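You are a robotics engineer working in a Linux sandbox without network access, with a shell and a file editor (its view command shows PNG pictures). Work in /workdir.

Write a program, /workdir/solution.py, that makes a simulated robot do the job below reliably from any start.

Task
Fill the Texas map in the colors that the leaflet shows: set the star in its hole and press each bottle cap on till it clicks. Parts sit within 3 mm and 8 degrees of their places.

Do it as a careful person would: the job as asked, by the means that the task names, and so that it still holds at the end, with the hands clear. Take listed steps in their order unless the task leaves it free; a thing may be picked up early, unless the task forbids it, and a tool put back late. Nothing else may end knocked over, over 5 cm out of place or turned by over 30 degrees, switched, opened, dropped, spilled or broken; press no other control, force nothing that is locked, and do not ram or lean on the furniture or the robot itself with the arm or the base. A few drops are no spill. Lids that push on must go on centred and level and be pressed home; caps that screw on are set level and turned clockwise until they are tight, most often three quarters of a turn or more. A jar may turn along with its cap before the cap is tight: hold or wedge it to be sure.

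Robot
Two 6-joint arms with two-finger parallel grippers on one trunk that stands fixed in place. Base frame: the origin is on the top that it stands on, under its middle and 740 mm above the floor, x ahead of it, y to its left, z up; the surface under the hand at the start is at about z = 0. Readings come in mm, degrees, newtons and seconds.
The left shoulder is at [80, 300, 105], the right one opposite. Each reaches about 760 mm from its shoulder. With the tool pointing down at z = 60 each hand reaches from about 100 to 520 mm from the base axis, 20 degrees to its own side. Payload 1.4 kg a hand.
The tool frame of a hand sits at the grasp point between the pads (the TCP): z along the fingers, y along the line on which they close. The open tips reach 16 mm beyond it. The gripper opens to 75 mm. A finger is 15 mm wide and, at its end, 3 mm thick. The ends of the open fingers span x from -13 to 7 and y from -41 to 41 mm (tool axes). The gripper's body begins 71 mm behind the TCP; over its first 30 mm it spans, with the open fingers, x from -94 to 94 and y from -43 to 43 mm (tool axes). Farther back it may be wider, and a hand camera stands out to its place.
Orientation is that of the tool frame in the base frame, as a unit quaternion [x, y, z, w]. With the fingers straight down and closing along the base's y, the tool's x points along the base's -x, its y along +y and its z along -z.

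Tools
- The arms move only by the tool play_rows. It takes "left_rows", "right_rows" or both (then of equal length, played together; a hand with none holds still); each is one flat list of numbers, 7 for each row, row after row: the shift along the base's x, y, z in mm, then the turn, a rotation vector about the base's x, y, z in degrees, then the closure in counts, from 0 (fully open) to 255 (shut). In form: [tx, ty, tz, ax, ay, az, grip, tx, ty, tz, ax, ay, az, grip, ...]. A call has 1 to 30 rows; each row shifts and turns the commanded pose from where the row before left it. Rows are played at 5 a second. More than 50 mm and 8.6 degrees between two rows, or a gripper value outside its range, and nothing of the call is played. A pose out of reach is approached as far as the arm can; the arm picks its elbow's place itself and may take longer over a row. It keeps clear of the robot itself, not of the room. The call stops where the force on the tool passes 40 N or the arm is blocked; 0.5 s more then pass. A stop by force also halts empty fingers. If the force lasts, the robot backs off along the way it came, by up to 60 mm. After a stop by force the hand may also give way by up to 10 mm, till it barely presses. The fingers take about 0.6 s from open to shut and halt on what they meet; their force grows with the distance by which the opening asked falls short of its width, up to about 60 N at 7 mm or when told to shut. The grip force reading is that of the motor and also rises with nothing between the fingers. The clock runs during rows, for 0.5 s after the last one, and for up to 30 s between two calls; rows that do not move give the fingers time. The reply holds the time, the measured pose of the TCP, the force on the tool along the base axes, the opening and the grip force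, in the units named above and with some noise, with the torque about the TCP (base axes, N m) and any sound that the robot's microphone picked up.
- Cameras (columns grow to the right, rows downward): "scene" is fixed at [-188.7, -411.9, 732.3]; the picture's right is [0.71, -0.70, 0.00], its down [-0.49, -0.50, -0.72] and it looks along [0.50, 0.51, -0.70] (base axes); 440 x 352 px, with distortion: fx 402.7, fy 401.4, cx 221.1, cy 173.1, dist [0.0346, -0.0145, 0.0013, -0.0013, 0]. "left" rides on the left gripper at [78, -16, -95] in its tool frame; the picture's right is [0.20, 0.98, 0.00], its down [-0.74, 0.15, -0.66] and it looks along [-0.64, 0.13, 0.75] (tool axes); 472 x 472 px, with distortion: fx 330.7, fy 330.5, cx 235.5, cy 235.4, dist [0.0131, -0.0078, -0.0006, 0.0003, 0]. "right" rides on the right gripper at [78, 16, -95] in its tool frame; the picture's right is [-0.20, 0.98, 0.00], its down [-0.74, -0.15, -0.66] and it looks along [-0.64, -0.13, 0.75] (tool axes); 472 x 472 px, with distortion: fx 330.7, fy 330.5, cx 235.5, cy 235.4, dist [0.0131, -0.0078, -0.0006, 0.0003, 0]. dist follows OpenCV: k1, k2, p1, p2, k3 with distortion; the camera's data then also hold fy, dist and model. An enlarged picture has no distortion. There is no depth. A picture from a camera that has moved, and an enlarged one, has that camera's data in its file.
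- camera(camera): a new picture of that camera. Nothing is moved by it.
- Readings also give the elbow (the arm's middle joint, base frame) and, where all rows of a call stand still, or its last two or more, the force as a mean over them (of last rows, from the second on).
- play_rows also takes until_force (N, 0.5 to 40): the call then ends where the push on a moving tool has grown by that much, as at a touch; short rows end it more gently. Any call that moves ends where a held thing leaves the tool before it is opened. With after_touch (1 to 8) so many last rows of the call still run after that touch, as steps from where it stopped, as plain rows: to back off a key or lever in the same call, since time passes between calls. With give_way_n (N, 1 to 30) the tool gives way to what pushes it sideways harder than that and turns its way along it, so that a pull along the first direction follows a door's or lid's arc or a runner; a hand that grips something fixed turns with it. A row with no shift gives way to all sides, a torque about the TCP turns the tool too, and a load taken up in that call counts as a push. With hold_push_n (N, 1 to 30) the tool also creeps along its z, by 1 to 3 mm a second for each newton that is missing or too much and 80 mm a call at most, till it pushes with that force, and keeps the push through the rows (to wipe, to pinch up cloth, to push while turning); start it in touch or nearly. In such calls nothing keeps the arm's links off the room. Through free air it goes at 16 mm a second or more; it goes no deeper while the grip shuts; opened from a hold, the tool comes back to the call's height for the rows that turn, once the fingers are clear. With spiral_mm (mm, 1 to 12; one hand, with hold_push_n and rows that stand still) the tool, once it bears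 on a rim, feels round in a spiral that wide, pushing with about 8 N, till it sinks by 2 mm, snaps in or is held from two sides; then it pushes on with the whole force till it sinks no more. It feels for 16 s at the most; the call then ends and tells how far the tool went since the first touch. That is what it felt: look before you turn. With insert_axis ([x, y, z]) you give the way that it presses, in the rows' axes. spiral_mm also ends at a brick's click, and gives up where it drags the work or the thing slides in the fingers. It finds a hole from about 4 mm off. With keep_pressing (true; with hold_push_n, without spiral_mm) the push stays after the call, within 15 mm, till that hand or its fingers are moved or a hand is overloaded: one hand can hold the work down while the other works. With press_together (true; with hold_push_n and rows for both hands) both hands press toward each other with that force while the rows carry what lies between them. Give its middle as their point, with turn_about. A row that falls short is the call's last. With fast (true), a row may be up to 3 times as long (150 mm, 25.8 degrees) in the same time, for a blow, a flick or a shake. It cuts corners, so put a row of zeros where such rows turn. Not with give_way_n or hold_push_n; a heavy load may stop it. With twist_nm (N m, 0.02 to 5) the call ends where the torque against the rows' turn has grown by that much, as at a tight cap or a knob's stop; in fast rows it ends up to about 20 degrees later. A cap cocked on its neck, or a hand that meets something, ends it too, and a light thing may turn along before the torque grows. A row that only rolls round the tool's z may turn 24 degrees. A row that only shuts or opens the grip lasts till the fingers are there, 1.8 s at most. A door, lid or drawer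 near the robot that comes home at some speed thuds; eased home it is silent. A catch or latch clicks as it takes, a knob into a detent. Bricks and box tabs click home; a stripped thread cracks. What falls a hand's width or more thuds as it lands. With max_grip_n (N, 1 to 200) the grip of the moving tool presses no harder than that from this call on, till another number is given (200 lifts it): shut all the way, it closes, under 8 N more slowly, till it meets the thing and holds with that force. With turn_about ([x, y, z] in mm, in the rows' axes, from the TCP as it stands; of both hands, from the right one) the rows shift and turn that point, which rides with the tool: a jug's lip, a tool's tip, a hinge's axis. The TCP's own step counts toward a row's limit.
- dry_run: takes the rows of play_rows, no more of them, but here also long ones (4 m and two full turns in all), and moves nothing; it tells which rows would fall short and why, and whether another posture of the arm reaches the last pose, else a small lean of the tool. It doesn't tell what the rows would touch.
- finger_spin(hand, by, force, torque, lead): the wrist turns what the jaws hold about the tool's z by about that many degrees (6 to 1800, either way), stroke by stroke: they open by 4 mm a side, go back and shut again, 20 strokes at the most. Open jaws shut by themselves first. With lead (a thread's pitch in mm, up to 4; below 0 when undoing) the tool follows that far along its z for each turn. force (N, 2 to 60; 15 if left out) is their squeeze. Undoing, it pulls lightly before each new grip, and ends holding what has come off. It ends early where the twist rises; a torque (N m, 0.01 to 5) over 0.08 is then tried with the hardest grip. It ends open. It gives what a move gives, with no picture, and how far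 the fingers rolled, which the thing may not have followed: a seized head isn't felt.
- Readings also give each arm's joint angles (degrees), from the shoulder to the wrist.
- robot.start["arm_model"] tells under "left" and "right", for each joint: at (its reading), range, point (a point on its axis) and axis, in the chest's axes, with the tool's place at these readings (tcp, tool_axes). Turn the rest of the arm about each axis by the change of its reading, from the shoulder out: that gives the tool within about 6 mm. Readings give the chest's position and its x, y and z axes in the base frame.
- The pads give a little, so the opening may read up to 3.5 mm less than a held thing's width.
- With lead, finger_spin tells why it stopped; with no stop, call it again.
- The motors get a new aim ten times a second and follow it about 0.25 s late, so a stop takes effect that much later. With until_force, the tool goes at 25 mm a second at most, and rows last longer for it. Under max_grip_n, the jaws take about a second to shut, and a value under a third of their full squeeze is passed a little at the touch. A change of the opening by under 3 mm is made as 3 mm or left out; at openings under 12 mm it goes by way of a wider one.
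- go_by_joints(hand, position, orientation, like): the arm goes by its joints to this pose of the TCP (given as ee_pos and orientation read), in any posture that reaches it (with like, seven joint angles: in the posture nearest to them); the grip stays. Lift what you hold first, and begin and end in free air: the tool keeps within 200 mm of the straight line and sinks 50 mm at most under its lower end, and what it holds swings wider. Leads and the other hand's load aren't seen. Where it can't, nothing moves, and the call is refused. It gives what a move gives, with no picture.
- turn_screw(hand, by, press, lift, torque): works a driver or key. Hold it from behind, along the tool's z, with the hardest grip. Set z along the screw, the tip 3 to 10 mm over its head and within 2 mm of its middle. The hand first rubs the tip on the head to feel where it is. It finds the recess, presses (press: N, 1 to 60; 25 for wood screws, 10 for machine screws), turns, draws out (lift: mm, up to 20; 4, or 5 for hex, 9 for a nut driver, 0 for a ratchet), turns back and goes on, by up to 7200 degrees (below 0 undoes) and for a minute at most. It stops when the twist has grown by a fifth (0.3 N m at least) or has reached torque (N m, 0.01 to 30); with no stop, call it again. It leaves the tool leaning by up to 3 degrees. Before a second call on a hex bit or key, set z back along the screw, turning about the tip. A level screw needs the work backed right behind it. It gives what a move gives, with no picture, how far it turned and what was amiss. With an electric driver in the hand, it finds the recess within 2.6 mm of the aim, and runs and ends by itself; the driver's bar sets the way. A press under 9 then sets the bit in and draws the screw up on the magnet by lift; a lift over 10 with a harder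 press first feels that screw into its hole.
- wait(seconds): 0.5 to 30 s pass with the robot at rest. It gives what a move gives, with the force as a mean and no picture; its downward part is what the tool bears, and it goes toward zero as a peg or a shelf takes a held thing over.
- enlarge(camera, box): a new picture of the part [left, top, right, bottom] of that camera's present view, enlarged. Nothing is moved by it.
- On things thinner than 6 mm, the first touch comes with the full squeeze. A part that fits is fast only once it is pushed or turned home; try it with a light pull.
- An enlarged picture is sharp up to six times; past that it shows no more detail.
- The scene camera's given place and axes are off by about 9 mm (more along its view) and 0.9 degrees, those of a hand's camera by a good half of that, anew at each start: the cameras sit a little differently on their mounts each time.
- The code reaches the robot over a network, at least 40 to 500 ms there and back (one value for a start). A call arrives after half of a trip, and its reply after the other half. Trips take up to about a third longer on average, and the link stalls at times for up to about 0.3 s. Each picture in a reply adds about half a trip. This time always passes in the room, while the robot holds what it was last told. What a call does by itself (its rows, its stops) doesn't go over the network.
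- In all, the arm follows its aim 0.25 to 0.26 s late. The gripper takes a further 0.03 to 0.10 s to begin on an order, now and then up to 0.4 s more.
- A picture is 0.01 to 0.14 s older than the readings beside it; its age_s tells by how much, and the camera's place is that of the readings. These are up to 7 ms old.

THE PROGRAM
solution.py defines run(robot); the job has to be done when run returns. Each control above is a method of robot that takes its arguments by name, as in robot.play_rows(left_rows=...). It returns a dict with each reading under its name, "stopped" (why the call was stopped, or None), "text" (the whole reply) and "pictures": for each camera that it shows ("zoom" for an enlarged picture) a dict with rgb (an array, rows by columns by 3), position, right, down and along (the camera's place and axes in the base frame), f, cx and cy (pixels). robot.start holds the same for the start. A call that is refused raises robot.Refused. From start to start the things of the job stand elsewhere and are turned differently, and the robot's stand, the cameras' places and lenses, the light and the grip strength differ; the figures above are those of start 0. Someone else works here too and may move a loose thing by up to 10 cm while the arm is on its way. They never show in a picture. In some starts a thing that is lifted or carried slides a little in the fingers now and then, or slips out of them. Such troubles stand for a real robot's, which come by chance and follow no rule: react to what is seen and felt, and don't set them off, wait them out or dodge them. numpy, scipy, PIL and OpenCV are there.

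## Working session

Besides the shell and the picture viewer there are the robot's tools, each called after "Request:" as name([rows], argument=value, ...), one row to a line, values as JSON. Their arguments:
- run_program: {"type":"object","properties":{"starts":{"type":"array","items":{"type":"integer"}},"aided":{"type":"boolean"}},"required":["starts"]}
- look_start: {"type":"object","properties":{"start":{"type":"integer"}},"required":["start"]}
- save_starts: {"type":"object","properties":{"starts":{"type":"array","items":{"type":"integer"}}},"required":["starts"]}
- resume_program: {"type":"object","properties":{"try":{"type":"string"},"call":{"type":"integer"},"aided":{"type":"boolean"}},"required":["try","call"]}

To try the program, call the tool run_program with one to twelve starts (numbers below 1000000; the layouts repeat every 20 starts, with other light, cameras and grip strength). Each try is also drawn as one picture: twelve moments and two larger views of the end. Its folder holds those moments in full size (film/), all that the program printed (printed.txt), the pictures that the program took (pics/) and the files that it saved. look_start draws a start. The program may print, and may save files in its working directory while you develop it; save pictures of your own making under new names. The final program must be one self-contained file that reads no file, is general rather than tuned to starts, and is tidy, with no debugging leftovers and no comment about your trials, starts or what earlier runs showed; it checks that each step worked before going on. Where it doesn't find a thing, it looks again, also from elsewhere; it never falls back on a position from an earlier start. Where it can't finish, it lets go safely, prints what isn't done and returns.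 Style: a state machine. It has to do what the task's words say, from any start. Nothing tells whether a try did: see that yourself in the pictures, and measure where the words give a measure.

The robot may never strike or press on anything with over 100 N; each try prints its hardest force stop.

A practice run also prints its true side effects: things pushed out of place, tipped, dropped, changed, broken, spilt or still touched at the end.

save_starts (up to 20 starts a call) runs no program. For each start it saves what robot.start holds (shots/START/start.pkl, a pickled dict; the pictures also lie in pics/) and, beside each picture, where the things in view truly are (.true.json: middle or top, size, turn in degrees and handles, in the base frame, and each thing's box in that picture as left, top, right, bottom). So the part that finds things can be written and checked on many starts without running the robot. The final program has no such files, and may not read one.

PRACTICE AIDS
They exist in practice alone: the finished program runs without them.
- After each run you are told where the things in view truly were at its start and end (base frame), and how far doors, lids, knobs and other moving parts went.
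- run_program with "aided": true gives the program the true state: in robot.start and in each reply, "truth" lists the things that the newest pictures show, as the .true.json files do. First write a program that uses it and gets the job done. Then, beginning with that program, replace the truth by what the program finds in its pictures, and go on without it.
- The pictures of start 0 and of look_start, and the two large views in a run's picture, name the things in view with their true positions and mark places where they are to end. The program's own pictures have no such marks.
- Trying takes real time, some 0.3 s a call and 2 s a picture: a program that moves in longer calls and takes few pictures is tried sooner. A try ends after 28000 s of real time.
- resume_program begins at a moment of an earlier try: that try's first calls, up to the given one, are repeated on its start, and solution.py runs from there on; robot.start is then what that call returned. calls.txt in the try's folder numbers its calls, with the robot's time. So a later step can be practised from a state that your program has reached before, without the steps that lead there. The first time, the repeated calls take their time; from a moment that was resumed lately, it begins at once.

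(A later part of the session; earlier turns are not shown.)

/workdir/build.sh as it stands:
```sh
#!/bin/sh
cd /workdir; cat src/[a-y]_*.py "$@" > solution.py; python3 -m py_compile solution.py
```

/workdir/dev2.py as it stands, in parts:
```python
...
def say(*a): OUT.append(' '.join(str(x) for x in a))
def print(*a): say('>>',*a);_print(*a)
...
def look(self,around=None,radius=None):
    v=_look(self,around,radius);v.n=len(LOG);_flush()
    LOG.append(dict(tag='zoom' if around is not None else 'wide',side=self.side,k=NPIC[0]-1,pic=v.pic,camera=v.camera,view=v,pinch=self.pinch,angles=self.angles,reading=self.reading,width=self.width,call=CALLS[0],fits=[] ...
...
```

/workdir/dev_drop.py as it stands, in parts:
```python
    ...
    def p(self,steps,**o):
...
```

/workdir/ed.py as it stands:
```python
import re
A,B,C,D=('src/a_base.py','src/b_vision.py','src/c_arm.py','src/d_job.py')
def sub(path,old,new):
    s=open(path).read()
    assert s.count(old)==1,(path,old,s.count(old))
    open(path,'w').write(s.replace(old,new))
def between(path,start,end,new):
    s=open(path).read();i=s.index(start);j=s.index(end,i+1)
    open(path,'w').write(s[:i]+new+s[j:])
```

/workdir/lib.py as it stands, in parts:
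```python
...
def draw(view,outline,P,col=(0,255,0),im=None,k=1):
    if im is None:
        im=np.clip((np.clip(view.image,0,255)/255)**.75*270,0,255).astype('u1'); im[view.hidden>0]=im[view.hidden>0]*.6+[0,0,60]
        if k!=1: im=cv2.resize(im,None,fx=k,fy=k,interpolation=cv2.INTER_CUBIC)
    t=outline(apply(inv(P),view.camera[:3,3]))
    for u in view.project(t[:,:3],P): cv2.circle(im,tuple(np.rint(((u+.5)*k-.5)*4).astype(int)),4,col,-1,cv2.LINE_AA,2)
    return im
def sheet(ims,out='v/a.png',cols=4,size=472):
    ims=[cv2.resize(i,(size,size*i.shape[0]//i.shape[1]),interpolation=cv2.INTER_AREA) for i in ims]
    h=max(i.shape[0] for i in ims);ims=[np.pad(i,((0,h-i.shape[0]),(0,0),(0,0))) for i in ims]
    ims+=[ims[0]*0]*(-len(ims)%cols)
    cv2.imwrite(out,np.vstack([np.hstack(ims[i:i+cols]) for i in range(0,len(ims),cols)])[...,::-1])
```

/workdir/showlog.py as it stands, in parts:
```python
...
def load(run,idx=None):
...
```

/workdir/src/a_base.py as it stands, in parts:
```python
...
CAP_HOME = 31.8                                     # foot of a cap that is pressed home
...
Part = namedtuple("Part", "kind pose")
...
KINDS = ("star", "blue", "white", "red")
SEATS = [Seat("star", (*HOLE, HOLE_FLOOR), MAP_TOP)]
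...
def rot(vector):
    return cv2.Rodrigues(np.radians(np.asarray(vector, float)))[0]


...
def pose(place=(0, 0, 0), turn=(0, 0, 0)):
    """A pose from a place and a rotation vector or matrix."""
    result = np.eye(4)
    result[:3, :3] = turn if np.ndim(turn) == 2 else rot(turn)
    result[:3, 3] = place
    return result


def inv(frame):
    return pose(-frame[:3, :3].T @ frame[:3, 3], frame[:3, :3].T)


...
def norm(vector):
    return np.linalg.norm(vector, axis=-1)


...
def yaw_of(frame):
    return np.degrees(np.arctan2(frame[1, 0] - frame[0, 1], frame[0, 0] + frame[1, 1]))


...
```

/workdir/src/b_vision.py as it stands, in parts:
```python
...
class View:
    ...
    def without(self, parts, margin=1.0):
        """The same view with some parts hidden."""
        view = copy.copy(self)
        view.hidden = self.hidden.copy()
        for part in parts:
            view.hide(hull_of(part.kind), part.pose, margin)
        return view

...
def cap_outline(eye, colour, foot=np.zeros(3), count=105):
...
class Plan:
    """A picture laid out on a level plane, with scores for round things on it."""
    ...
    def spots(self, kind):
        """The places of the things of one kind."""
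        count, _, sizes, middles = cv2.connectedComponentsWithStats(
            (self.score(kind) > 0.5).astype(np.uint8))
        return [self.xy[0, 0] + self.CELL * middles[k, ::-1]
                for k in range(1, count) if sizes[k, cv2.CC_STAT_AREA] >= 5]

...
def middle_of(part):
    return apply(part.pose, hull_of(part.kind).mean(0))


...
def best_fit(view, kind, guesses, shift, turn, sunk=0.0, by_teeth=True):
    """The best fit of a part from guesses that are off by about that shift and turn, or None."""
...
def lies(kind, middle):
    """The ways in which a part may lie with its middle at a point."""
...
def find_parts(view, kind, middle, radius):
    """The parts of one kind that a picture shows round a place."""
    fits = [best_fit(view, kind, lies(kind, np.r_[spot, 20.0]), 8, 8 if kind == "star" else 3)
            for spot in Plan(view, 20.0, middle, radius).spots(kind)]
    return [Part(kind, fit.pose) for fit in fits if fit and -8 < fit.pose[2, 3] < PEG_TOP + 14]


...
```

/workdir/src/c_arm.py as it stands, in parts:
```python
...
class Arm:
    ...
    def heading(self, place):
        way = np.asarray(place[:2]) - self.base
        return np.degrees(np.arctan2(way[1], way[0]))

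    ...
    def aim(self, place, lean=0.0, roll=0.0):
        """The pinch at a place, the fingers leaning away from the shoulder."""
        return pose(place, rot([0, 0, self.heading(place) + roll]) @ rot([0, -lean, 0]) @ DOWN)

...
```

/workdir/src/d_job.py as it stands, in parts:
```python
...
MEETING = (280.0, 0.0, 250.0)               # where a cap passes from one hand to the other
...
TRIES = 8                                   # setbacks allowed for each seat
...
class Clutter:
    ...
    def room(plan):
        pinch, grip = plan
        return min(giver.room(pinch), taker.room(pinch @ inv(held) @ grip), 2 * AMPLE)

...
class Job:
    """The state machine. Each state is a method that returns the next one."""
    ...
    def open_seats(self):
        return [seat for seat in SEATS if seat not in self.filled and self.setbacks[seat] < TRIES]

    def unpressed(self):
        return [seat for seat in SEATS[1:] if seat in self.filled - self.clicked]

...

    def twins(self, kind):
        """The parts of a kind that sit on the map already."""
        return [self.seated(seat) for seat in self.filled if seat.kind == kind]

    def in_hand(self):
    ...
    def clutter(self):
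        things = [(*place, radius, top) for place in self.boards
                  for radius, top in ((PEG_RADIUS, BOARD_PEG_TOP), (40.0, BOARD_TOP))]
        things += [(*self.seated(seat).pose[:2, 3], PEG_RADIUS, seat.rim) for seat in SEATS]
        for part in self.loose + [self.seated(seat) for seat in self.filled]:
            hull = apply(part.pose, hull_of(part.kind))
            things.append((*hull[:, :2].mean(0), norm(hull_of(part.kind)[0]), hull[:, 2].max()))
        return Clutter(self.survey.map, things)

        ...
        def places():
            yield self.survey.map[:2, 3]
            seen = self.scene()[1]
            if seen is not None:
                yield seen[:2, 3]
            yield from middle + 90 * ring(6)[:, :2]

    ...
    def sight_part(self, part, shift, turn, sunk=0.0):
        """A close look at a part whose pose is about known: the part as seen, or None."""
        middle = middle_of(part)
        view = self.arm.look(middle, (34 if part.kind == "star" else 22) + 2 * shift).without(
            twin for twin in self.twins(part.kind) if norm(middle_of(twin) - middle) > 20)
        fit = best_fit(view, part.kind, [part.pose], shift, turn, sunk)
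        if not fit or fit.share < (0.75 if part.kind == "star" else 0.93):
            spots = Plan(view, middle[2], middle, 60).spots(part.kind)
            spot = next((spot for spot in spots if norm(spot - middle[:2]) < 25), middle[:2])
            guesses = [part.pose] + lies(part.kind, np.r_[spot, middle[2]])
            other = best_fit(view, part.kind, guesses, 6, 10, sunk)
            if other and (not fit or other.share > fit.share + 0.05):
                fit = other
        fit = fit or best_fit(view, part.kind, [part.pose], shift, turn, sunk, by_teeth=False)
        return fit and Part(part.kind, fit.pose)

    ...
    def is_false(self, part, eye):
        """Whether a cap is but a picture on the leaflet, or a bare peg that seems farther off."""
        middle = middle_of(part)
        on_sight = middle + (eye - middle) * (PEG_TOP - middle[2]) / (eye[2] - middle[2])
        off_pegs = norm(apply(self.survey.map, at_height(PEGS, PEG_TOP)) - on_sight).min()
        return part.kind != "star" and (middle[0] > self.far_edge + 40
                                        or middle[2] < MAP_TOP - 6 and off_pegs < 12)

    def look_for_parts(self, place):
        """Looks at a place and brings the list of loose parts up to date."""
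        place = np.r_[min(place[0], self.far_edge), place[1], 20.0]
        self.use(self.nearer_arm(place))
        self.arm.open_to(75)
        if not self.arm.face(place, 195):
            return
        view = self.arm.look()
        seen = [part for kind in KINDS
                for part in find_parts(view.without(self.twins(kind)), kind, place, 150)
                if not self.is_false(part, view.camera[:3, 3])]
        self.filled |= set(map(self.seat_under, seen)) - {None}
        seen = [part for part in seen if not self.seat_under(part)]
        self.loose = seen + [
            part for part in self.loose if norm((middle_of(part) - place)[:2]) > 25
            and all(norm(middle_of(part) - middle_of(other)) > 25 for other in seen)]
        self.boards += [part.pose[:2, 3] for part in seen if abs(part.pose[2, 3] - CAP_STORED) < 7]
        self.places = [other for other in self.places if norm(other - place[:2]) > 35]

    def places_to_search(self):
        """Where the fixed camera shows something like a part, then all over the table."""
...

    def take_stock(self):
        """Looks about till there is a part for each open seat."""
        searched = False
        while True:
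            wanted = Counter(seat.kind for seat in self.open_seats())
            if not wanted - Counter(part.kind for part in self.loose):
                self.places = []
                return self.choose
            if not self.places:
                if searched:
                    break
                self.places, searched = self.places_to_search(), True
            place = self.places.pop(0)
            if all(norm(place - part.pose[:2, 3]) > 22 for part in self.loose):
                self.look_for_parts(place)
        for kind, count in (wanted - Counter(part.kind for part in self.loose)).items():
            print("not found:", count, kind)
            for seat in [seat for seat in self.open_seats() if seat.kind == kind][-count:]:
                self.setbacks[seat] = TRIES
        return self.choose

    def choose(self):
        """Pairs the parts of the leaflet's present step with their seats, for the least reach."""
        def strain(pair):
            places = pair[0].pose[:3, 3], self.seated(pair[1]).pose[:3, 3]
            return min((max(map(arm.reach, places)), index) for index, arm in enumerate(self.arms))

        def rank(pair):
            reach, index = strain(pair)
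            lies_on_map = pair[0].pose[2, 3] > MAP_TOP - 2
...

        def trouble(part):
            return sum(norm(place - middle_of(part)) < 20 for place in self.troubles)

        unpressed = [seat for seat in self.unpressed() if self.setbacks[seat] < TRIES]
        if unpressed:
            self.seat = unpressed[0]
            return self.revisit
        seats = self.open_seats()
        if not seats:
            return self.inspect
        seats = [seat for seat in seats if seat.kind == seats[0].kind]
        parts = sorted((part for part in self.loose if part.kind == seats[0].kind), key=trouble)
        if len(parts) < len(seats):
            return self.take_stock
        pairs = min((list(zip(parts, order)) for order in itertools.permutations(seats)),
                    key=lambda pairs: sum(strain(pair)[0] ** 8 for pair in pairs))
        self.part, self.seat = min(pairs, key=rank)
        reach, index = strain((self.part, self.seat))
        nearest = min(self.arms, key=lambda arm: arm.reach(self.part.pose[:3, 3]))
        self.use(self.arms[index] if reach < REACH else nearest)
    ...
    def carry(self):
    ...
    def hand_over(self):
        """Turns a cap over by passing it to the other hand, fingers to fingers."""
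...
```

View /workdir/v/a.png

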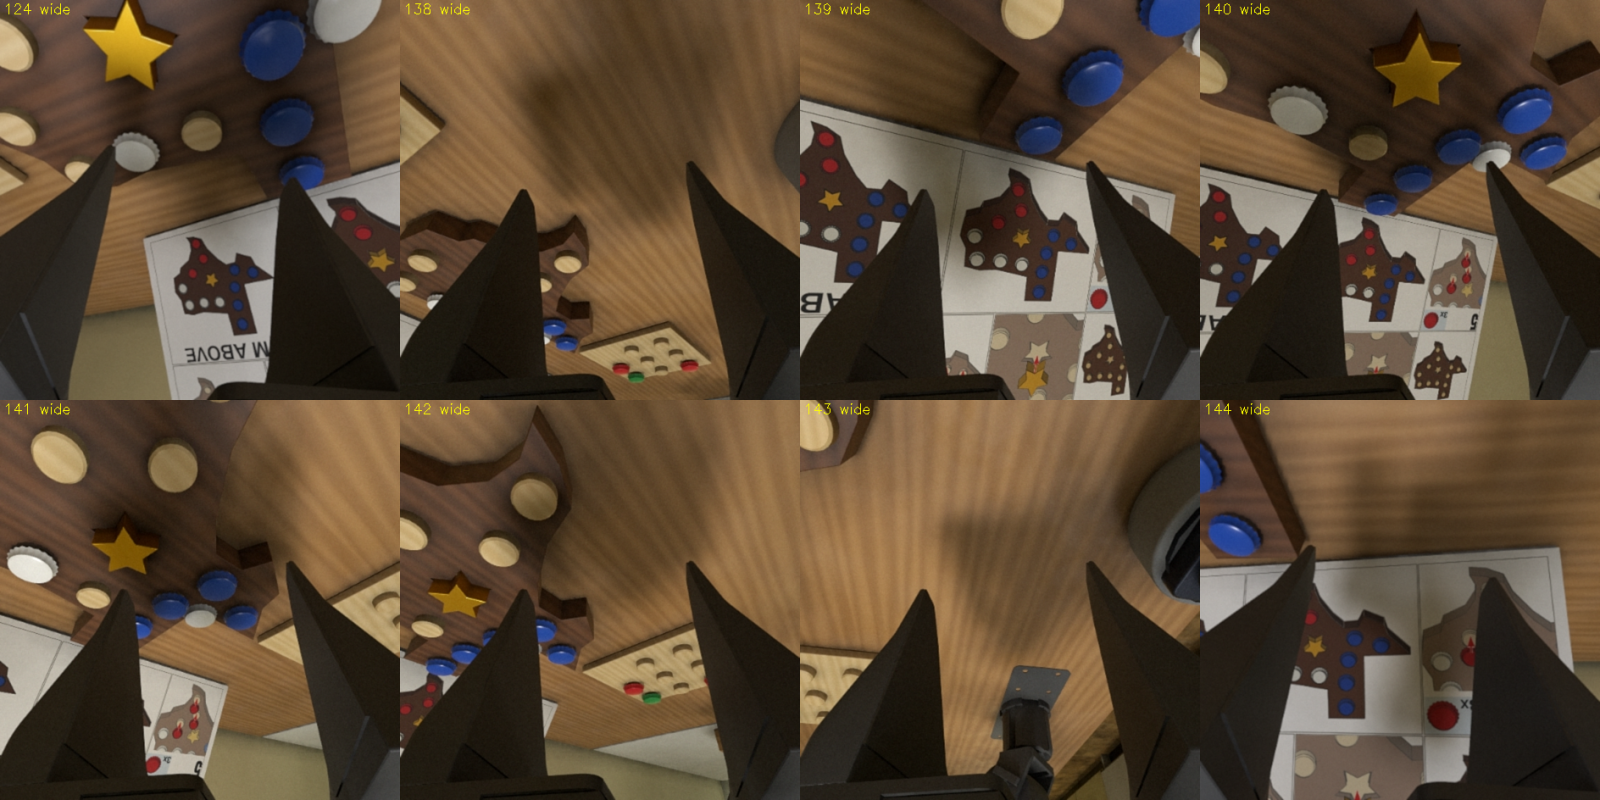

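```bash
cd /workdir && python3 - <<'E'
from showlog import *
L=load('026_start32',range(119,158))
P=[l for l in L if 'filled' in l][-1];M=P['fits'][0][1].copy();M=pose(np.r_[M[:2,3],0],[0,0,yaw_of(M)])
seated=[Part(SEATS[k].kind,M@pose(SEATS[k].place)) for k in P['filled']]
ims=[]
for i in (124,140,141,145,146,147,148):
    v=L[i]['v'];c=np.array([387,94,20.])
    for name,w in (('twin',v.without([p for p in seated if p.kind=='white'])),('all',v.without(seated)),('all0',v.without(seated,0))):
        sp=Plan(w,20.,c,60).spots('white')
        print(i,name,sp,[p.pose[:3,3] for p in find_parts(w,'white',c,60)],[ (f and (round(f.share,2),f.count,f.pose[:3,3])) for f in [best_fit(w,'white',lies('white',np.r_[387,94,29.]),8,3)]])
    L[i]['v']=v.without(seated)
    ims.append(draw(L[i]['v'],lambda e:cap_outline(e,'white',count=30),pose([387,94,26.])))
sheet(ims,cols=4,size=400)
E
```

```text
124 twin [] [] [(np.float64(0.98), 47, array([378.36,  89.48,  27.63]))]
124 all [] [] [(np.float64(0.98), 47, array([378.36,  89.48,  27.63]))]
124 all0 [] [] [(np.float64(0.98), 47, array([378.36,  89.48,  27.63]))]
140 twin [] [] [(np.float64(0.95), 80, array([392.85, 111.91,  16.18]))]
140 all [] [] [(np.float64(1.0), 51, array([379.91,  91.71,  26.88]))]
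140 all0 [] [] [(np.float64(1.0), 53, array([380.07,  91.98,  26.68]))]
141 twin [] [] [(np.float64(0.98), 103, array([400.13, 109.11,  15.36]))]
141 all [array([392.71, 103.05])] [array([380.43,  90.94,  28.04])] [(np.float64(1.0), 79, array([380.18,  90.7 ,  28.28]))]
141 all0 [array([392.33, 102.89])] [array([380.48,  90.99,  28.  ])] [(np.float64(1.0), 79, array([380.3 ,  90.82,  28.16]))]
145 twin [] [] [(np.float64(0.9), 72, array([386.18,  87.75,  24.47]))]
145 all [array([387.  ,  87.45])] [array([380.04,  92.39,  26.85])] [(np.float64(0.98), 62, array([380.  ,  92.43,  26.91]))]
145 all0 [array([385.5,  87.5])] [array([380.05,  92.37,  26.82])] [(np.float64(1.0), 64, array([380.04,  92.36,  26.81]))]
146 twin [] [] [(np.float64(0.97), 102, array([396.04,  82.04,  13.83]))]
146 all [array([389. ,  83.2])] [array([377.44,  93.6 ,  28.34])] [(np.float64(1.0), 71, array([377.38,  93.64,  28.41]))]
146 all0 [array([388.41,  84.22])] [array([377.48,  93.58,  28.29])] [(np.float64(1.0), 74, array([377.49,  93.56,  28.27]))]
147 twin [] [] [(np.float64(1.0), 103, array([411.76,  76.61,   7.3 ]))]
147 all [array([396.63,  80.37])] [array([377.49,  93.  ,  28.36])] [(np.float64(1.0), 66, array([376.84,  93.32,  28.82]))]
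147 all0 [array([395.76,  80.76])] [array([376.96,  93.29,  28.75])] [(np.float64(1.0), 69, array([376.52,  93.49,  29.05]))]
148 twin [] [] [(np.float64(0.87), 91, array([420.78,  79.86,  17.83]))]
148 all [] [] [(np.float64(1.0), 69, array([381.87,  91.09,  28.43]))]
148 all0 [] [] [(np.float64(1.0), 70, array([380.24,  91.64,  29.04]))]
```

View /workdir/v/a.png

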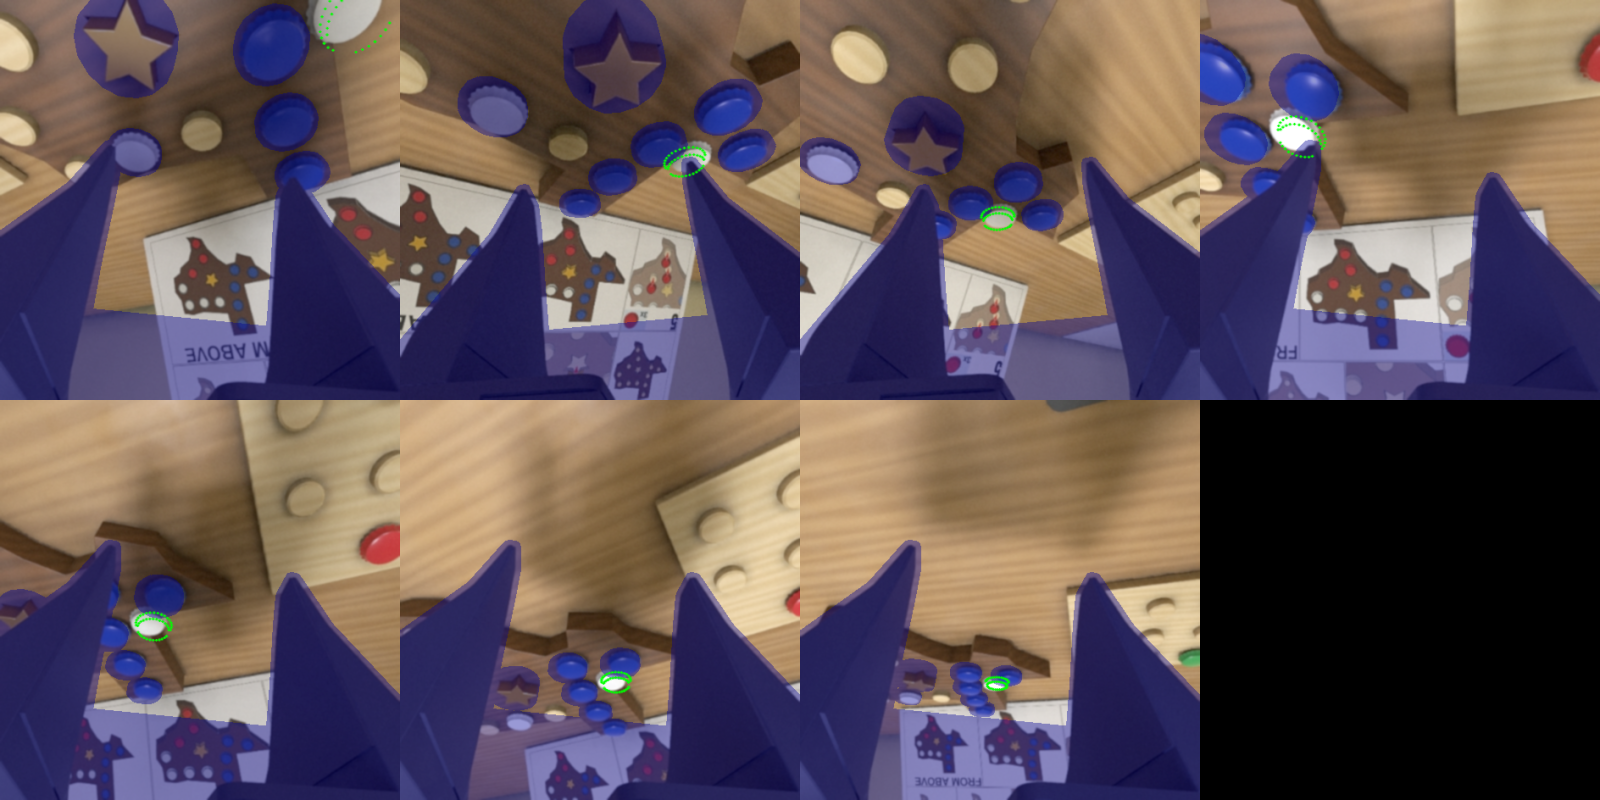

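```bash
cd /workdir && cp -r src src_v4 && python3 - <<'E'
from ed import *
sub(D,'''    def twins(self, kind):
        """The parts of a kind that sit on the map already."""
        return [self.seated(seat) for seat in self.filled if seat.kind == kind]
''','''    def mounted(self, *kinds):
        """The parts of these kinds that sit on the map already."""
        return [self.seated(seat) for seat in self.filled if seat.kind in kinds]
''')
sub(D,"for part in self.loose + [self.seated(seat) for seat in self.filled]:","for part in self.loose + self.mounted(*KINDS):")
sub(D,'''        view = self.arm.look(middle, (34 if part.kind == "star" else 22) + 2 * shift).without(
            twin for twin in self.twins(part.kind) if norm(middle_of(twin) - middle) > 20)
''','''        others = self.mounted(*KINDS) if middle[2] < CAP_HOME else self.mounted(part.kind)
        view = self.arm.look(middle, (34 if part.kind == "star" else 22) + 2 * shift).without(
            other for other in others if norm(middle_of(other) - middle) > 20)
''')
sub(D,'''        seen = [part for kind in KINDS
                for part in find_parts(view.without(self.twins(kind)), kind, place, 150)
                if not self.is_false(part, view.camera[:3, 3])]
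''','''        seen = []
        for kind in KINDS:
            seen += (find_parts(view.without(self.mounted(*KINDS)), kind, place, 150)
                     or find_parts(view.without(self.mounted(kind)), kind, place, 150))
        seen = [part for part in seen if not self.is_false(part, view.camera[:3, 3])]
''')
between(D,'    def take_stock(self):','    def choose(self):','''    def take_stock(self):
        """Looks about till there is a part for each open seat."""
        searched = False
        while self.lacking():
            if not self.places:
                if searched:
                    break
                self.places, searched = self.places_to_search(), True
            place = self.places.pop(0)
            if all(norm(place - part.pose[:2, 3]) > 22 for part in self.loose):
                self.look_for_parts(place)
        self.places = []
        due = self.due_seats()
        for seat in due[:self.lacking()[due[0].kind] if due else 0]:
            print("not found: a part for a", seat.kind, "seat")
            self.setbacks[seat] = TRIES
        return self.choose

''')
sub(D,'''    def unpressed(self):''','''    def due_seats(self):
        """The open seats of the leaflet's present step."""
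        seats = self.open_seats()
        return [seat for seat in seats if seat.kind == seats[0].kind]

    def lacking(self):
        """How many parts of each kind are still to be found."""
        return (Counter(seat.kind for seat in self.open_seats())
                - Counter(part.kind for part in self.loose))

    def unpressed(self):''')
sub(D,'''        seats = self.open_seats()
        if not seats:
            return self.inspect
        seats = [seat for seat in seats if seat.kind == seats[0].kind]
''','''        seats = self.due_seats()
        if not seats:
            return self.inspect
''')
E
cat > dev_flip.py <<'E'
# ======== practice only: turns some caps over and lays them on the table, to exercise the handover
def prepare(job):
    global plan_meeting
    seen=set();carry=Job.carry;pm=plan_meeting;flip=[False]
    def pm2(giver,taker,held):
        if not flip[0]: return pm(giver,taker,held)
        toward = -90 * giver.sign - giver.heading(MEETING)
        pinches = [giver.aim(MEETING, lean, toward) @ pose(turn=[0, 0, roll]) for lean in (90, 80) for roll in (0, 45, -45, 90, -90)]
        across = np.degrees(np.arctan2(held[1, 1], held[0, 1]))
        grips = [pose([0,0,2],rot([0,0,across+turn])) for turn in (0,180)]
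        return max(itertools.product(pinches, grips), key=lambda p:min(giver.room(p[0]), taker.room(p[0] @ inv(held) @ p[1]), 8))
    plan_meeting=pm2
    def c(self):
        if self.seat not in seen:
            seen.add(self.seat)
            if len(seen) in (2,3,4):
                flip[0]=True;say('  FLIP')
                try: self.hand_over()
                finally: flip[0]=False
                return self.set_down
        return carry(self)
    c.__name__='carry';Job.carry=c
    ch=Job.choose
    def choose(self):
        if len(self.filled)>=6 and not self.unpressed() or sum(v>=TRIES for v in self.setbacks.values())>0: print('practice ends at',len(self.filled));return None
        return ch(self)
    Job.choose=choose
E
./build.sh dev2.py dev_flip.py
```

```text
(no output)
```

Request:
run_program(starts=[20,23,26], aided=true)

```text
start 20: the program ran to its end; ended at 847 s after 452 calls; force stops 0; side effects: none; picture: runs/027_start20/film.png
truly, at the start (base frame, mm): texas map board middle [359.0, 4.0, 17.0], turned -87.0 degrees; lone star middle [419.0, -307.0, 16.0], turned -42.0 degrees; red crown cap middle [270.0, 335.0, 20.0], turned -90.0 degrees; blue crown cap middle [270.0, 283.0, 20.0], turned -90.0 degrees; white crown cap middle [270.0, 231.0, 20.0], turned -90.0 degrees; blue crown cap middle [322.0, 335.0, 20.0], turned -90.0 degrees; white crown cap middle [322.0, 283.0, 20.0], turned -90.0 degrees; blue crown cap middle [322.0, 231.0, 20.0], turned -90.0 degrees; red crown cap middle [374.0, 283.0, 20.0], turned -90.0 degrees; white crown cap middle [270.0, -201.0, 20.0], turned -90.0 degrees; blue crown cap middle [270.0, -253.0, 20.0], turned -90.0 degrees; red crown cap middle [270.0, -305.0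, 20.0], turned -90.0 degrees; blue crown cap middle [322.0, -253.0, 20.0], turned -90.0 degrees; white crown cap middle [322.0, -305.0, 20.0], turned -90.0 degrees; green crown cap middle [374.0, 335.0, 20.0], turned -90.0 degrees; left peg board middle [322.0, 283.0, 10.0], turned -90.0 degrees
truly, at the end (base frame, mm): texas map board middle [359.0, 4.0, 17.0], turned -87.0 degrees; lone star middle [352.0, -18.0, 29.0], turned -16.0 degrees; red crown cap middle [270.0, 335.0, 20.0], turned -90.0 degrees; blue crown cap middle [425.0, 42.0, 34.0], turned -129.0 degrees; white crown cap middle [270.0, 231.0, 20.0], turned -90.0 degrees; blue crown cap middle [347.0, 101.0, 34.0], turned -142.0 degrees; white crown cap middle [322.0, 283.0, 20.0], turned -90.0 degrees; blue crown cap middle [334.0, 53.0, 34.0], turned -119.0 degrees; red crown cap middle [374.0, 283.0, 20.0], turned -90.0 degrees; white crown cap middle [270.0, -201.0, 20.0], turned -90.0 degrees; blue crown cap middle [379.0, 44.0, 34.0], turned -121.0 degrees; red crown cap middle [270.0, -305.0, 20.0], turned -90.0 degrees; blue crown cap middle [473.0, 45.0, 34.0], turned -26.0 degrees; white crown cap middle [322.0, -305.0, 20.0], turned -90.0 degrees; left peg board middle [322.0, 283.0, 10.0], turned -90.0 degrees; right peg board middle [322.0, -253.0, 10.0], turned -90.0 degrees
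set: star 1 of 13
set: blue 2 of 13
set: blue 3 of 13
set: blue 4 of 13
set: blue 5 of 13
set: blue 6 of 13
practice ends at 6

start 23: the program ran to its end; ended at 831 s after 490 calls; force stops 1, the hardest at 40 N; side effects: none; picture: runs/027_start23/film.png
truly, at the start (base frame, mm): texas map board middle [250.0, -20.0, 17.0], turned -90.0 degrees; red crown cap middle [170.0, 285.0, 20.0], turned -90.0 degrees; blue crown cap middle [170.0, 233.0, 20.0], turned -90.0 degrees; white crown cap middle [170.0, 181.0, 20.0], turned -90.0 degrees; blue crown cap middle [222.0, 285.0, 20.0], turned -90.0 degrees; white crown cap middle [222.0, 233.0, 20.0], turned -90.0 degrees; blue crown cap middle [222.0, 181.0, 20.0], turned -90.0 degrees; red crown cap middle [274.0, 233.0, 20.0], turned -90.0 degrees; white crown cap middle [170.0, -251.0, 20.0], turned -90.0 degrees; blue crown cap middle [170.0, -303.0, 20.0], turned -90.0 degrees; red crown cap middle [170.0, -355.0, 20.0], turned -90.0 degrees; blue crown cap middle [222.0, -303.0, 20.0], turned -90.0 degrees; white crown cap middle [222.0, -355.0, 20.0], turned -90.0 degrees; green crown cap middle [274.0, 285.0, 20.0], turned -90.0 degrees; green crown cap middle [222.0, -251.0, 20.0], turned -90.0 degrees; right peg board middle [222.0, -303.0, 10.0], turned -90.0 degrees
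truly, at the end (base frame, mm): texas map board middle [250.0, -20.0, 17.0], turned -90.0 degrees; lone star middle [239.0, -42.0, 29.0], turned 54.0 degrees; red crown cap middle [170.0, 285.0, 20.0], turned -90.0 degrees; blue crown cap middle [318.0, 15.0, 34.0], turned -144.0 degrees; white crown cap middle [170.0, 181.0, 20.0], turned -90.0 degrees; blue crown cap middle [228.0, 30.0, 34.0], turned -167.0 degrees; white crown cap middle [222.0, 233.0, 20.0], turned -90.0 degrees; blue crown cap middle [272.0, 19.0, 34.0], turned -131.0 degrees; red crown cap middle [274.0, 233.0, 20.0], turned -90.0 degrees; white crown cap middle [170.0, -251.0, 20.0], turned -90.0 degrees; blue crown cap middle [366.0, 15.0, 34.0], turned -101.0 degrees; red crown cap middle [170.0, -355.0, 20.0], turned -90.0 degrees; blue crown cap middle [133.0, 63.0, 3.0], turned -121.0 degrees; white crown cap middle [222.0, -355.0, 20.0], turned -90.0 degrees; right peg board middle [222.0, -303.0, 10.0], turned -90.0 degrees; left peg board middle [222.0, 233.0, 10.0], turned -90.0 degrees
setback in approach: the star is not where it was
set: star 1 of 13
setback in carry: stopped in row 16 (right hand): the force on the tool passed its limit at 40 N (the readings are from after the stop) (hand on the other arm); the commanded pose is now the measured one
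set: blue 2 of 13
set: blue 3 of 13
setback in hand_over: the other hand does not find the cap
setback in hand_over: the other hand does not find the cap
set: blue 4 of 13
set: blue 5 of 13
setback in hand_over: the other hand does not find the cap
setback in hand_over: the other hand does not find the cap
setback in hand_over: the other hand does not find the cap
setback in hand_over: the other hand does not find the cap
setback in hand_over: the other hand does not find the cap
practice ends at 5

start 26: the program ran to its end; ended at 774 s after 524 calls; force stops 0; side effects: none; picture: runs/027_start26/film.png
truly, at the start (base frame, mm): texas map board middle [305.0, -13.0, 17.0], turned 91.0 degrees; lone star middle [340.0, -354.0, 22.0], turned -138.0 degrees; red crown cap middle [220.0, 285.0, 20.0], turned -90.0 degrees; blue crown cap middle [220.0, 233.0, 20.0], turned -90.0 degrees; white crown cap middle [220.0, 181.0, 20.0], turned -90.0 degrees; blue crown cap middle [272.0, 285.0, 20.0], turned -90.0 degrees; white crown cap middle [272.0, 233.0, 20.0], turned -90.0 degrees; blue crown cap middle [272.0, 181.0, 20.0], turned -90.0 degrees; red crown cap middle [324.0, 233.0, 20.0], turned -90.0 degrees; white crown cap middle [220.0, -251.0, 20.0], turned -90.0 degrees; blue crown cap middle [220.0, -303.0, 20.0], turned -90.0 degrees; red crown cap middle [220.0, -355.0, 20.0], turned -90.0 degrees; blue crown cap middle [272.0, -303.0, 20.0], turned -90.0 degrees; white crown cap middle [272.0, -355.0, 20.0], turned -90.0 degrees; green crown cap middle [324.0, 285.0, 20.0], turned -90.0 degrees; green crown cap middle [272.0, -251.0, 20.0], turned -90.0 degrees
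truly, at the end (base frame, mm): texas map board middle [260.0, -8.0, 17.0], turned 90.0 degrees; lone star middle [271.0, 17.0, 29.0], turned -54.0 degrees; red crown cap middle [220.0, 285.0, 20.0], turned -90.0 degrees; blue crown cap middle [192.0, -43.0, 34.0], turned 18.0 degrees; white crown cap middle [220.0, 181.0, 20.0], turned -90.0 degrees; blue crown cap middle [144.0, -43.0, 34.0], turned 13.0 degrees; white crown cap middle [272.0, 233.0, 20.0], turned -90.0 degrees; blue crown cap middle [238.0, -47.0, 34.0], turned -124.0 degrees; red crown cap middle [324.0, 233.0, 20.0], turned -90.0 degrees; white crown cap middle [220.0, -251.0, 20.0], turned -90.0 degrees; blue crown cap middle [282.0, -58.0, 34.0], turned -24.0 degrees; red crown cap middle [220.0, -355.0, 20.0], turned -90.0 degrees; blue crown cap middle [266.0, -106.0, 34.0], turned -49.0 degrees; white crown cap middle [272.0, -355.0, 20.0], turned -90.0 degrees; green crown cap middle [272.0, -251.0, 20.0], turned -90.0 degrees; green crown cap middle [324.0, 285.0, 20.0], turned -90.0 degrees
setback in align: stopped in row 4 (right hand): the held thing left the tool; the commanded pose is now the measured one
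set: star 1 of 13
set: blue 2 of 13
setback in hand_over: the other hand does not find the cap
setback in hand_over: the other hand does not find the cap
setback in align: something is in the way of the cap
set: blue 3 of 13
set: blue 4 of 13
set: blue 5 of 13
set: blue 6 of 13
practice ends at 6
```

```bash
cd /workdir; grep -n -B14 "setback in hand_over\|setback in carry" runs/027_start23/trace.txt | cut -c1-190 | head -90; grep -n -B8 "setback in hand_over\|setback in align" runs/027_start26/trace.txt | cut -c1-190
```

```text
144-   [52] zoom blue 1 1.00 105 [129.6  61.8   9.4] tilt 179.9 hand [ 1.2 -0.4 -2.1] 5.0 w 40.5
145-grasp #142 t=209 cpu=15 l 1 [130.4  60.5   7.4] lean 5 roll 2 load 0.2 w 40.5
146-  FLIP
147-hand_over #143 t=211 cpu=15 l 1 [130.4  59.8   7.6] lean 5 roll 2 load -0.4 w 29.4
148-       truth blue crown cap [133.  65.  50.] tilt 180
149-       truth blue crown cap [306. 208. 130.] tilt 175
150-       truth blue crown cap [278.  -2. 245.] tilt 100
151-     #149 stopped in row 16 (right hand): the force on the tool passed its limit at 40 N (the readings are from after the stop) (hand on the other arm); the commanded pose is now the mea
152-     #151 right hand out of reach, approached as far as the arm can: row 1 (row 1: joint 4 at its end (1 is at the shoulder); short by 12.0 mm and 0.0 degrees)
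153-       RESIDUAL #151 [-30.7  16.8  28.2   0.    0.   -0. ] [ 49.3  29.   52.8  89.7 137.2  58.4]
154-     #152 right hand out of reach, approached as far as the arm can: row 1 (row 1: joint 4 at its end (1 is at the shoulder); short by 21.0 mm and 6.0 degrees)
155-       RESIDUAL #152 [ -95.6 -158.5  -81.8   14.2   39.9   27.7] [ 49.3  29.   52.8  89.7 137.2  58.4]
156-       truth blue crown cap [310. 212. 123.] tilt 149
157-       RESIDUAL #153 [-4.4 -4.7  6.7  1.4 -2.  -1.4] [ 19.1  -2.9 102.9  67.8  88.2  -1.8]
158:>> setback in carry: stopped in row 16 (right hand): the force on the tool passed its limit at 40 N (the readings are from after the stop) (hand on the other arm); the commanded pose is 
--
236-choose #255 t=397 cpu=19 l 2 [315.6  20.1  54.1] lean 6 roll -5 load -0.1 w 41.0
237-approach #255 t=397 cpu=19 l 3 [315.6  20.1  54.1] lean 6 roll -5 load -0.1 w 41.0
238-   [85] zoom blue 1 0.83 82 [130.3  62.5   6.4] tilt 6.8 hand [ 9.1 -1.4 48.1] -18.0 w 41.0
239-   [85] zoom blue 11 1.00 105 [130.   63.1   9.5] tilt 179.9 hand [ 9.1 -1.4 44.9] 11.3 w 41.0
240-   [86] zoom blue 1 1.00 105 [129.8  62.9   9.5] tilt 179.7 hand [ 5.3 -0.5 45.9] 5.4 w 41.0
241-close_in #259 t=401 cpu=19 l 3 [130.7  62.3  55.7] lean 6 roll 2 load -1.3 w 41.0
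242-   [87] zoom blue 1 1.00 105 [128.9  62.9   9. ] tilt 179.8 hand [ 0.1 -0.8  2.3] 4.8 w 41.0
243-   [88] zoom blue 1 1.00 105 [128.2  62.7   9.3] tilt 179.8 hand [-0.2 -0.7 -2.4] 5.1 w 41.0
244-grasp #265 t=407 cpu=20 l 3 [128.8  62.9   6.9] lean 5 roll 2 load 0.1 w 41.0
245-carry #266 t=409 cpu=20 l 3 [129.3  62.5   6.9] lean 5 roll 2 load -0.9 w 29.6
246-hand_over #266 t=409 cpu=20 l 3 [129.3  62.5   6.9] lean 5 roll 2 load -0.9 w 29.6
247-       truth blue crown cap [281.  -6. 247.] tilt 95
248-   [89] zoom blue* 7 0.85 81 [284.4   4.3 250.3] tilt 96.2 hand [-2.7 -0.8 47.2] -4.4 w 46.7
249-   [90] zoom blue* 7 NONE [284.4   1.3 250. ]
250:>> setback in hand_over: the other hand does not find the cap
251-recover #281 t=449 cpu=20 l 3 [298.3 214.1 130.5] lean 10 roll -0 load -1.9 w 29.6
252-   [91] map 0.96 365 [ 1.8 -0.5  0.4 -0.  -0.   0.1] foot [  3.8 -44.7 116.7] load -2.7
253-carry #284 t=453 cpu=20 l 3 [228.4  18.  114.7] lean 10 roll 0 load -2.7 w 29.6
254-hand_over #284 t=453 cpu=20 l 3 [228.4  18.  114.7] lean 10 roll 0 load -2.7 w 29.6
255-       truth blue crown cap [309. 207. 129.] tilt 175
256-   [92] zoom blue* 7 0.86 82 [283.5   4.5 250.2] tilt 95.9 hand [-4.4  0.4 47.9] -4.4 w 46.7
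257-   [93] zoom blue* 7 NONE [283.4   1.5 249.9]
258:>> setback in hand_over: the other hand does not find the cap
--
321->> set: blue 5 of 13
322-choose #355 t=552 cpu=23 l 4 [226.   32.5  54.1] lean 6 roll 6 load -1.4 w 41.4
323-approach #355 t=552 cpu=23 l 5 [226.   32.5  54.1] lean 6 roll 6 load -1.4 w 41.4
324-   [117] zoom blue 1 0.84 83 [130.9  61.4   5.8] tilt 5.8 hand [10.2  0.1 49.9] -18.3 w 41.4
325-   [117] zoom blue 11 1.00 105 [130.4  62.3   9.6] tilt 179.9 hand [10.4 -0.1 45.9] 12.6 w 41.4
326-   [118] zoom blue 1 1.00 105 [130.3  62.8   9.3] tilt 179.9 hand [ 6.4 -1.1 44.8] 5.7 w 41.4
327-close_in #360 t=557 cpu=23 l 5 [132.   61.2  54.5] lean 6 roll 2 load -1.1 w 41.4
328-   [119] zoom blue 1 1.00 105 [128.8  62.3   8.9] tilt 179.8 hand [-0.6 -1.5  2.3] 4.6 w 41.4
329-   [120] zoom blue 1 1.00 105 [129.   62.5   9. ] tilt 179.9 hand [ 0.5 -0.2 -2.7] 5.1 w 41.4
330-grasp #365 t=562 cpu=23 l 5 [129.4  61.9   6.3] lean 5 roll 2 load -0.7 w 41.4
331-carry #366 t=564 cpu=23 l 5 [129.1  61.8   6.3] lean 5 roll 2 load -0.4 w 29.6
332-hand_over #366 t=564 cpu=23 l 5 [129.1  61.8   6.3] lean 5 roll 2 load -0.4 w 29.6
333-   [121] zoom blue* 7 0.90 86 [283.6   5.1 250.2] tilt 95.9 hand [-1.5  0.8 47.8] -4.3 w 46.7
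334-   [122] zoom blue* 7 NONE [283.5   2.2 249.9]
335:>> setback in hand_over: the other hand does not find the cap
336-recover #380 t=603 cpu=24 l 5 [299.5 213.6 130.1] lean 10 roll -0 load -1.2 w 29.6
337-   [123] map 0.96 367 [ 1.6  0.3  0.5 -0.1  0.1  0.1] foot [ 63.9 -16.  116.6] load -1.6
338-carry #383 t=607 cpu=24 l 5 [228.   16.6 114.5] lean 10 roll 1 load -1.6 w 29.6
339-hand_over #383 t=607 cpu=24 l 5 [228.   16.6 114.5] lean 10 roll 1 load -1.6 w 29.6
340-   [124] zoom blue* 7 0.92 88 [283.8   5.3 248.7] tilt 96.7 hand [-2.7  1.5 47.1] -4.1 w 46.7
341-   [125] zoom blue* 7 NONE [283.8   2.3 248.3]
342:>> setback in hand_over: the other hand does not find the cap
343-recover #397 t=645 cpu=25 l 5 [299.  213.7 130.4] lean 11 roll -0 load -2.1 w 29.6
344-   [126] map 0.97 365 [ 1.2 -0.1  0.3 -0.1 -0.1  0.1] foot [ 62.8 -15.3 117.2] load 2.3
345-carry #400 t=648 cpu=25 l 5 [228.5  17.4 114.8] lean 10 roll 0 load 2.3 w 29.6
346-hand_over #400 t=648 cpu=25 l 5 [228.5  17.4 114.8] lean 10 roll 0 load 2.3 w 29.6
347-   [127] zoom blue* 7 0.89 85 [286.    5.5 248.1] tilt 96.0 hand [-3.   0.1 47.2] -4.1 w 46.7
348-   [128] zoom blue* 7 NONE [286.    2.6 247.7]
349-       truth blue crown cap [306. 206. 132.] tilt 174
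350:>> setback in hand_over: the other hand does not find the cap
--
354-   [129] wide white 10 1.00 101 [276.   67.9  -5.5] tilt 7.3 hand [-44.9 141.   92.4] -4.5 w 73.6
355-choose #421 t=699 cpu=26 l 5 [128.1  71.5  87.1] lean 0 roll -0 load -1.3 w 73.6
356-approach #421 t=699 cpu=26 l 5 [128.1  71.5  87.1] lean 0 roll -0 load -1.3 w 73.6
357-   [130] zoom blue 1 0.86 84 [130.4  61.2   6.8] tilt 6.7 hand [ 6.3 -1.5 48.1] -14.1 w 41.0
358-   [130] zoom blue 11 1.00 105 [130.4  61.3   9.1] tilt 179.9 hand [ 6.1 -1.4 45.8] 7.6 w 41.0
359-   [131] zoom blue 1 1.00 105 [130.4  61.7   8.8] tilt 179.9 hand [ 6.4 -0.2 45. ] 5.5 w 41.0
360-close_in #426 t=704 cpu=26 l 5 [131.9  60.3  54.2] lean 5 roll 26 load -1.1 w 41.0
361-   [132] zoom blue 1 1.00 105 [129.5  61.6   8.6] tilt 179.8 hand [ 1.1 -0.8  1.9] 5.2 w 41.0
362-   [133] zoom blue 1 1.00 105 [129.5  61.4   8.7] tilt 179.8 hand [ 0.5  0.1 -2.6] 5.3 w 41.0
363-grasp #432 t=710 cpu=26 l 5 [129.9  60.7   6.2] lean 5 roll 26 load -1.1 w 41.0
364-carry #433 t=712 cpu=26 l 5 [129.7  60.6   6.4] lean 5 roll 26 load 0.0 w 29.6
365-hand_over #433 t=712 cpu=26 l 5 [129.7  60.6   6.4] lean 5 roll 26 load 0.0 w 29.6
366-   [134] zoom blue* 7 0.94 90 [284.7   4.7 249.2] tilt 96.5 hand [-3.2  0.3 48. ] -4.0 w 46.7
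367-   [135] zoom blue* 7 NONE [284.7   1.7 248.9]
368:>> setback in hand_over: the other hand does not find the cap
--
373-   [136] wide white 10 1.00 101 [275.3  68.2  -5.5] tilt 7.5 hand [-42.9 140.2  92.7] -4.9 w 73.6
374-choose #456 t=766 cpu=27 l 5 [128.4  70.8  86.8] lean 0 roll -0 load -2.8 w 73.6
375-approach #456 t=766 cpu=27 l 5 [128.4  70.8  86.8] lean 0 roll -0 load -2.8 w 73.6
45-       truth lone star [ 342. -354.   61.] tilt 0
46-       truth lone star [272.  16.  63.] tilt 1
47-align #40 t=60 cpu=5 r 0 [262.1  13.3  65.7] lean 4 roll 31 load -2.2 w 36.5
48-   [12] map 0.92 254 [-0.3  0.2  0.6  0.2 -0.2  0. ] foot [-0.5 -1.6 52.1] load -2.2
49-   [13] zoom star 1 0.94 77 [266.5  14.6  53. ] tilt 0.3 hand [-0.4 -3.2 12.2] -4.5 w 36.5
50-       misfit [ -1.8  -0.2 -33.6   0.3  -0.4  -3.1]
51-     #43 stopped in row 4 (right hand): the held thing left the tool; the commanded pose is now the measured one
52-       truth lone star [268.   2.  36.] tilt 1
53:>> setback in align: stopped in row 4 (right hand): the held thing left the tool; the commanded pose is now the measured one
--
226-grasp #270 t=388 cpu=14 r 4 [ 176.  -132.3    5.2] lean 5 roll 5 load -0.1 w 40.6
227-carry #271 t=390 cpu=14 r 4 [ 176.  -132.3    5.2] lean 5 roll 5 load 0.0 w 29.4
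228-hand_over #271 t=390 cpu=14 r 4 [ 176.  -132.3    5.2] lean 5 roll 5 load 0.0 w 29.4
229-       truth blue crown cap [ 182. -130.   52.] tilt 178
230-       truth blue crown cap [276.   4. 249.] tilt 96
231-   [92] zoom blue* 7 0.87 82 [282.2  -6.  251.5] tilt 96.9 hand [-3.7  0.6 50.6] -0.9 w 46.4
232-   [93] zoom blue* 7 0.81 79 [283.2  -8.7 252.4] tilt 85.3 hand [-1.7 -0.  22. ] -8.8 w 46.4
233-   [94] zoom blue* 7 NONE [283.2  -5.7 252.6]
234:>> setback in hand_over: the other hand does not find the cap
--
236-       truth blue crown cap [237. -42. 110.] tilt 175
237-   [95] map 0.95 318 [ 1.1  0.5  0.2  0.1 -0.1 -0.1] foot [ 15.7  44.5 114.4] load 1.4
238-carry #290 t=432 cpu=15 r 4 [235.8 -45.6 111.9] lean 10 roll -0 load 1.4 w 29.4
239-hand_over #290 t=432 cpu=15 r 4 [235.8 -45.6 111.9] lean 10 roll -0 load 1.4 w 29.4
240-       truth blue crown cap [281.   3. 251.] tilt 95
241-   [96] zoom blue* 7 0.89 84 [286.6  -7.2 252.7] tilt 96.5 hand [-3.5 -2.1 51.7] -1.2 w 46.4
242-   [97] zoom blue* 7 NONE [286.4  -4.2 252.3]
243-       truth blue crown cap [ 304. -208.  130.] tilt 173
244:>> setback in hand_over: the other hand does not find the cap
--
270-   [109] zoom blue* 7 0.90 90 [285.8 -12.8 251. ] tilt 86.9 hand [-1.4 -0.   0.1] -4.3 w 46.4
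271-       truth blue crown cap [293. 222. 139.] tilt 12
272-carry #350 t=544 cpu=18 l 4 [298.7 216.3 130.8] lean 10 roll -0 load 0.1 w 28.8
273-       truth blue crown cap [278. -56.  60.] tilt 7
274-align #351 t=548 cpu=18 l 4 [277.5 -62.8  53.3] lean 5 roll -15 load 0.3 w 28.8
275-   [110] map 0.94 102 [ 1.3  1.4  0.2 -0.1 -0.   0.1] foot [-1.8  2.6 52.7] load 0.3
276-   [111] zoom blue 1 1.00 67 [275.5 -60.1  58.1] tilt 6.8 hand [ 2.8 -0.3 -5. ] -4.0 w 28.8
277-       misfit [  4.4  -2.4 -25.9   2.8  -6.2   0. ]
278:>> setback in align: something is in the way of the cap
```

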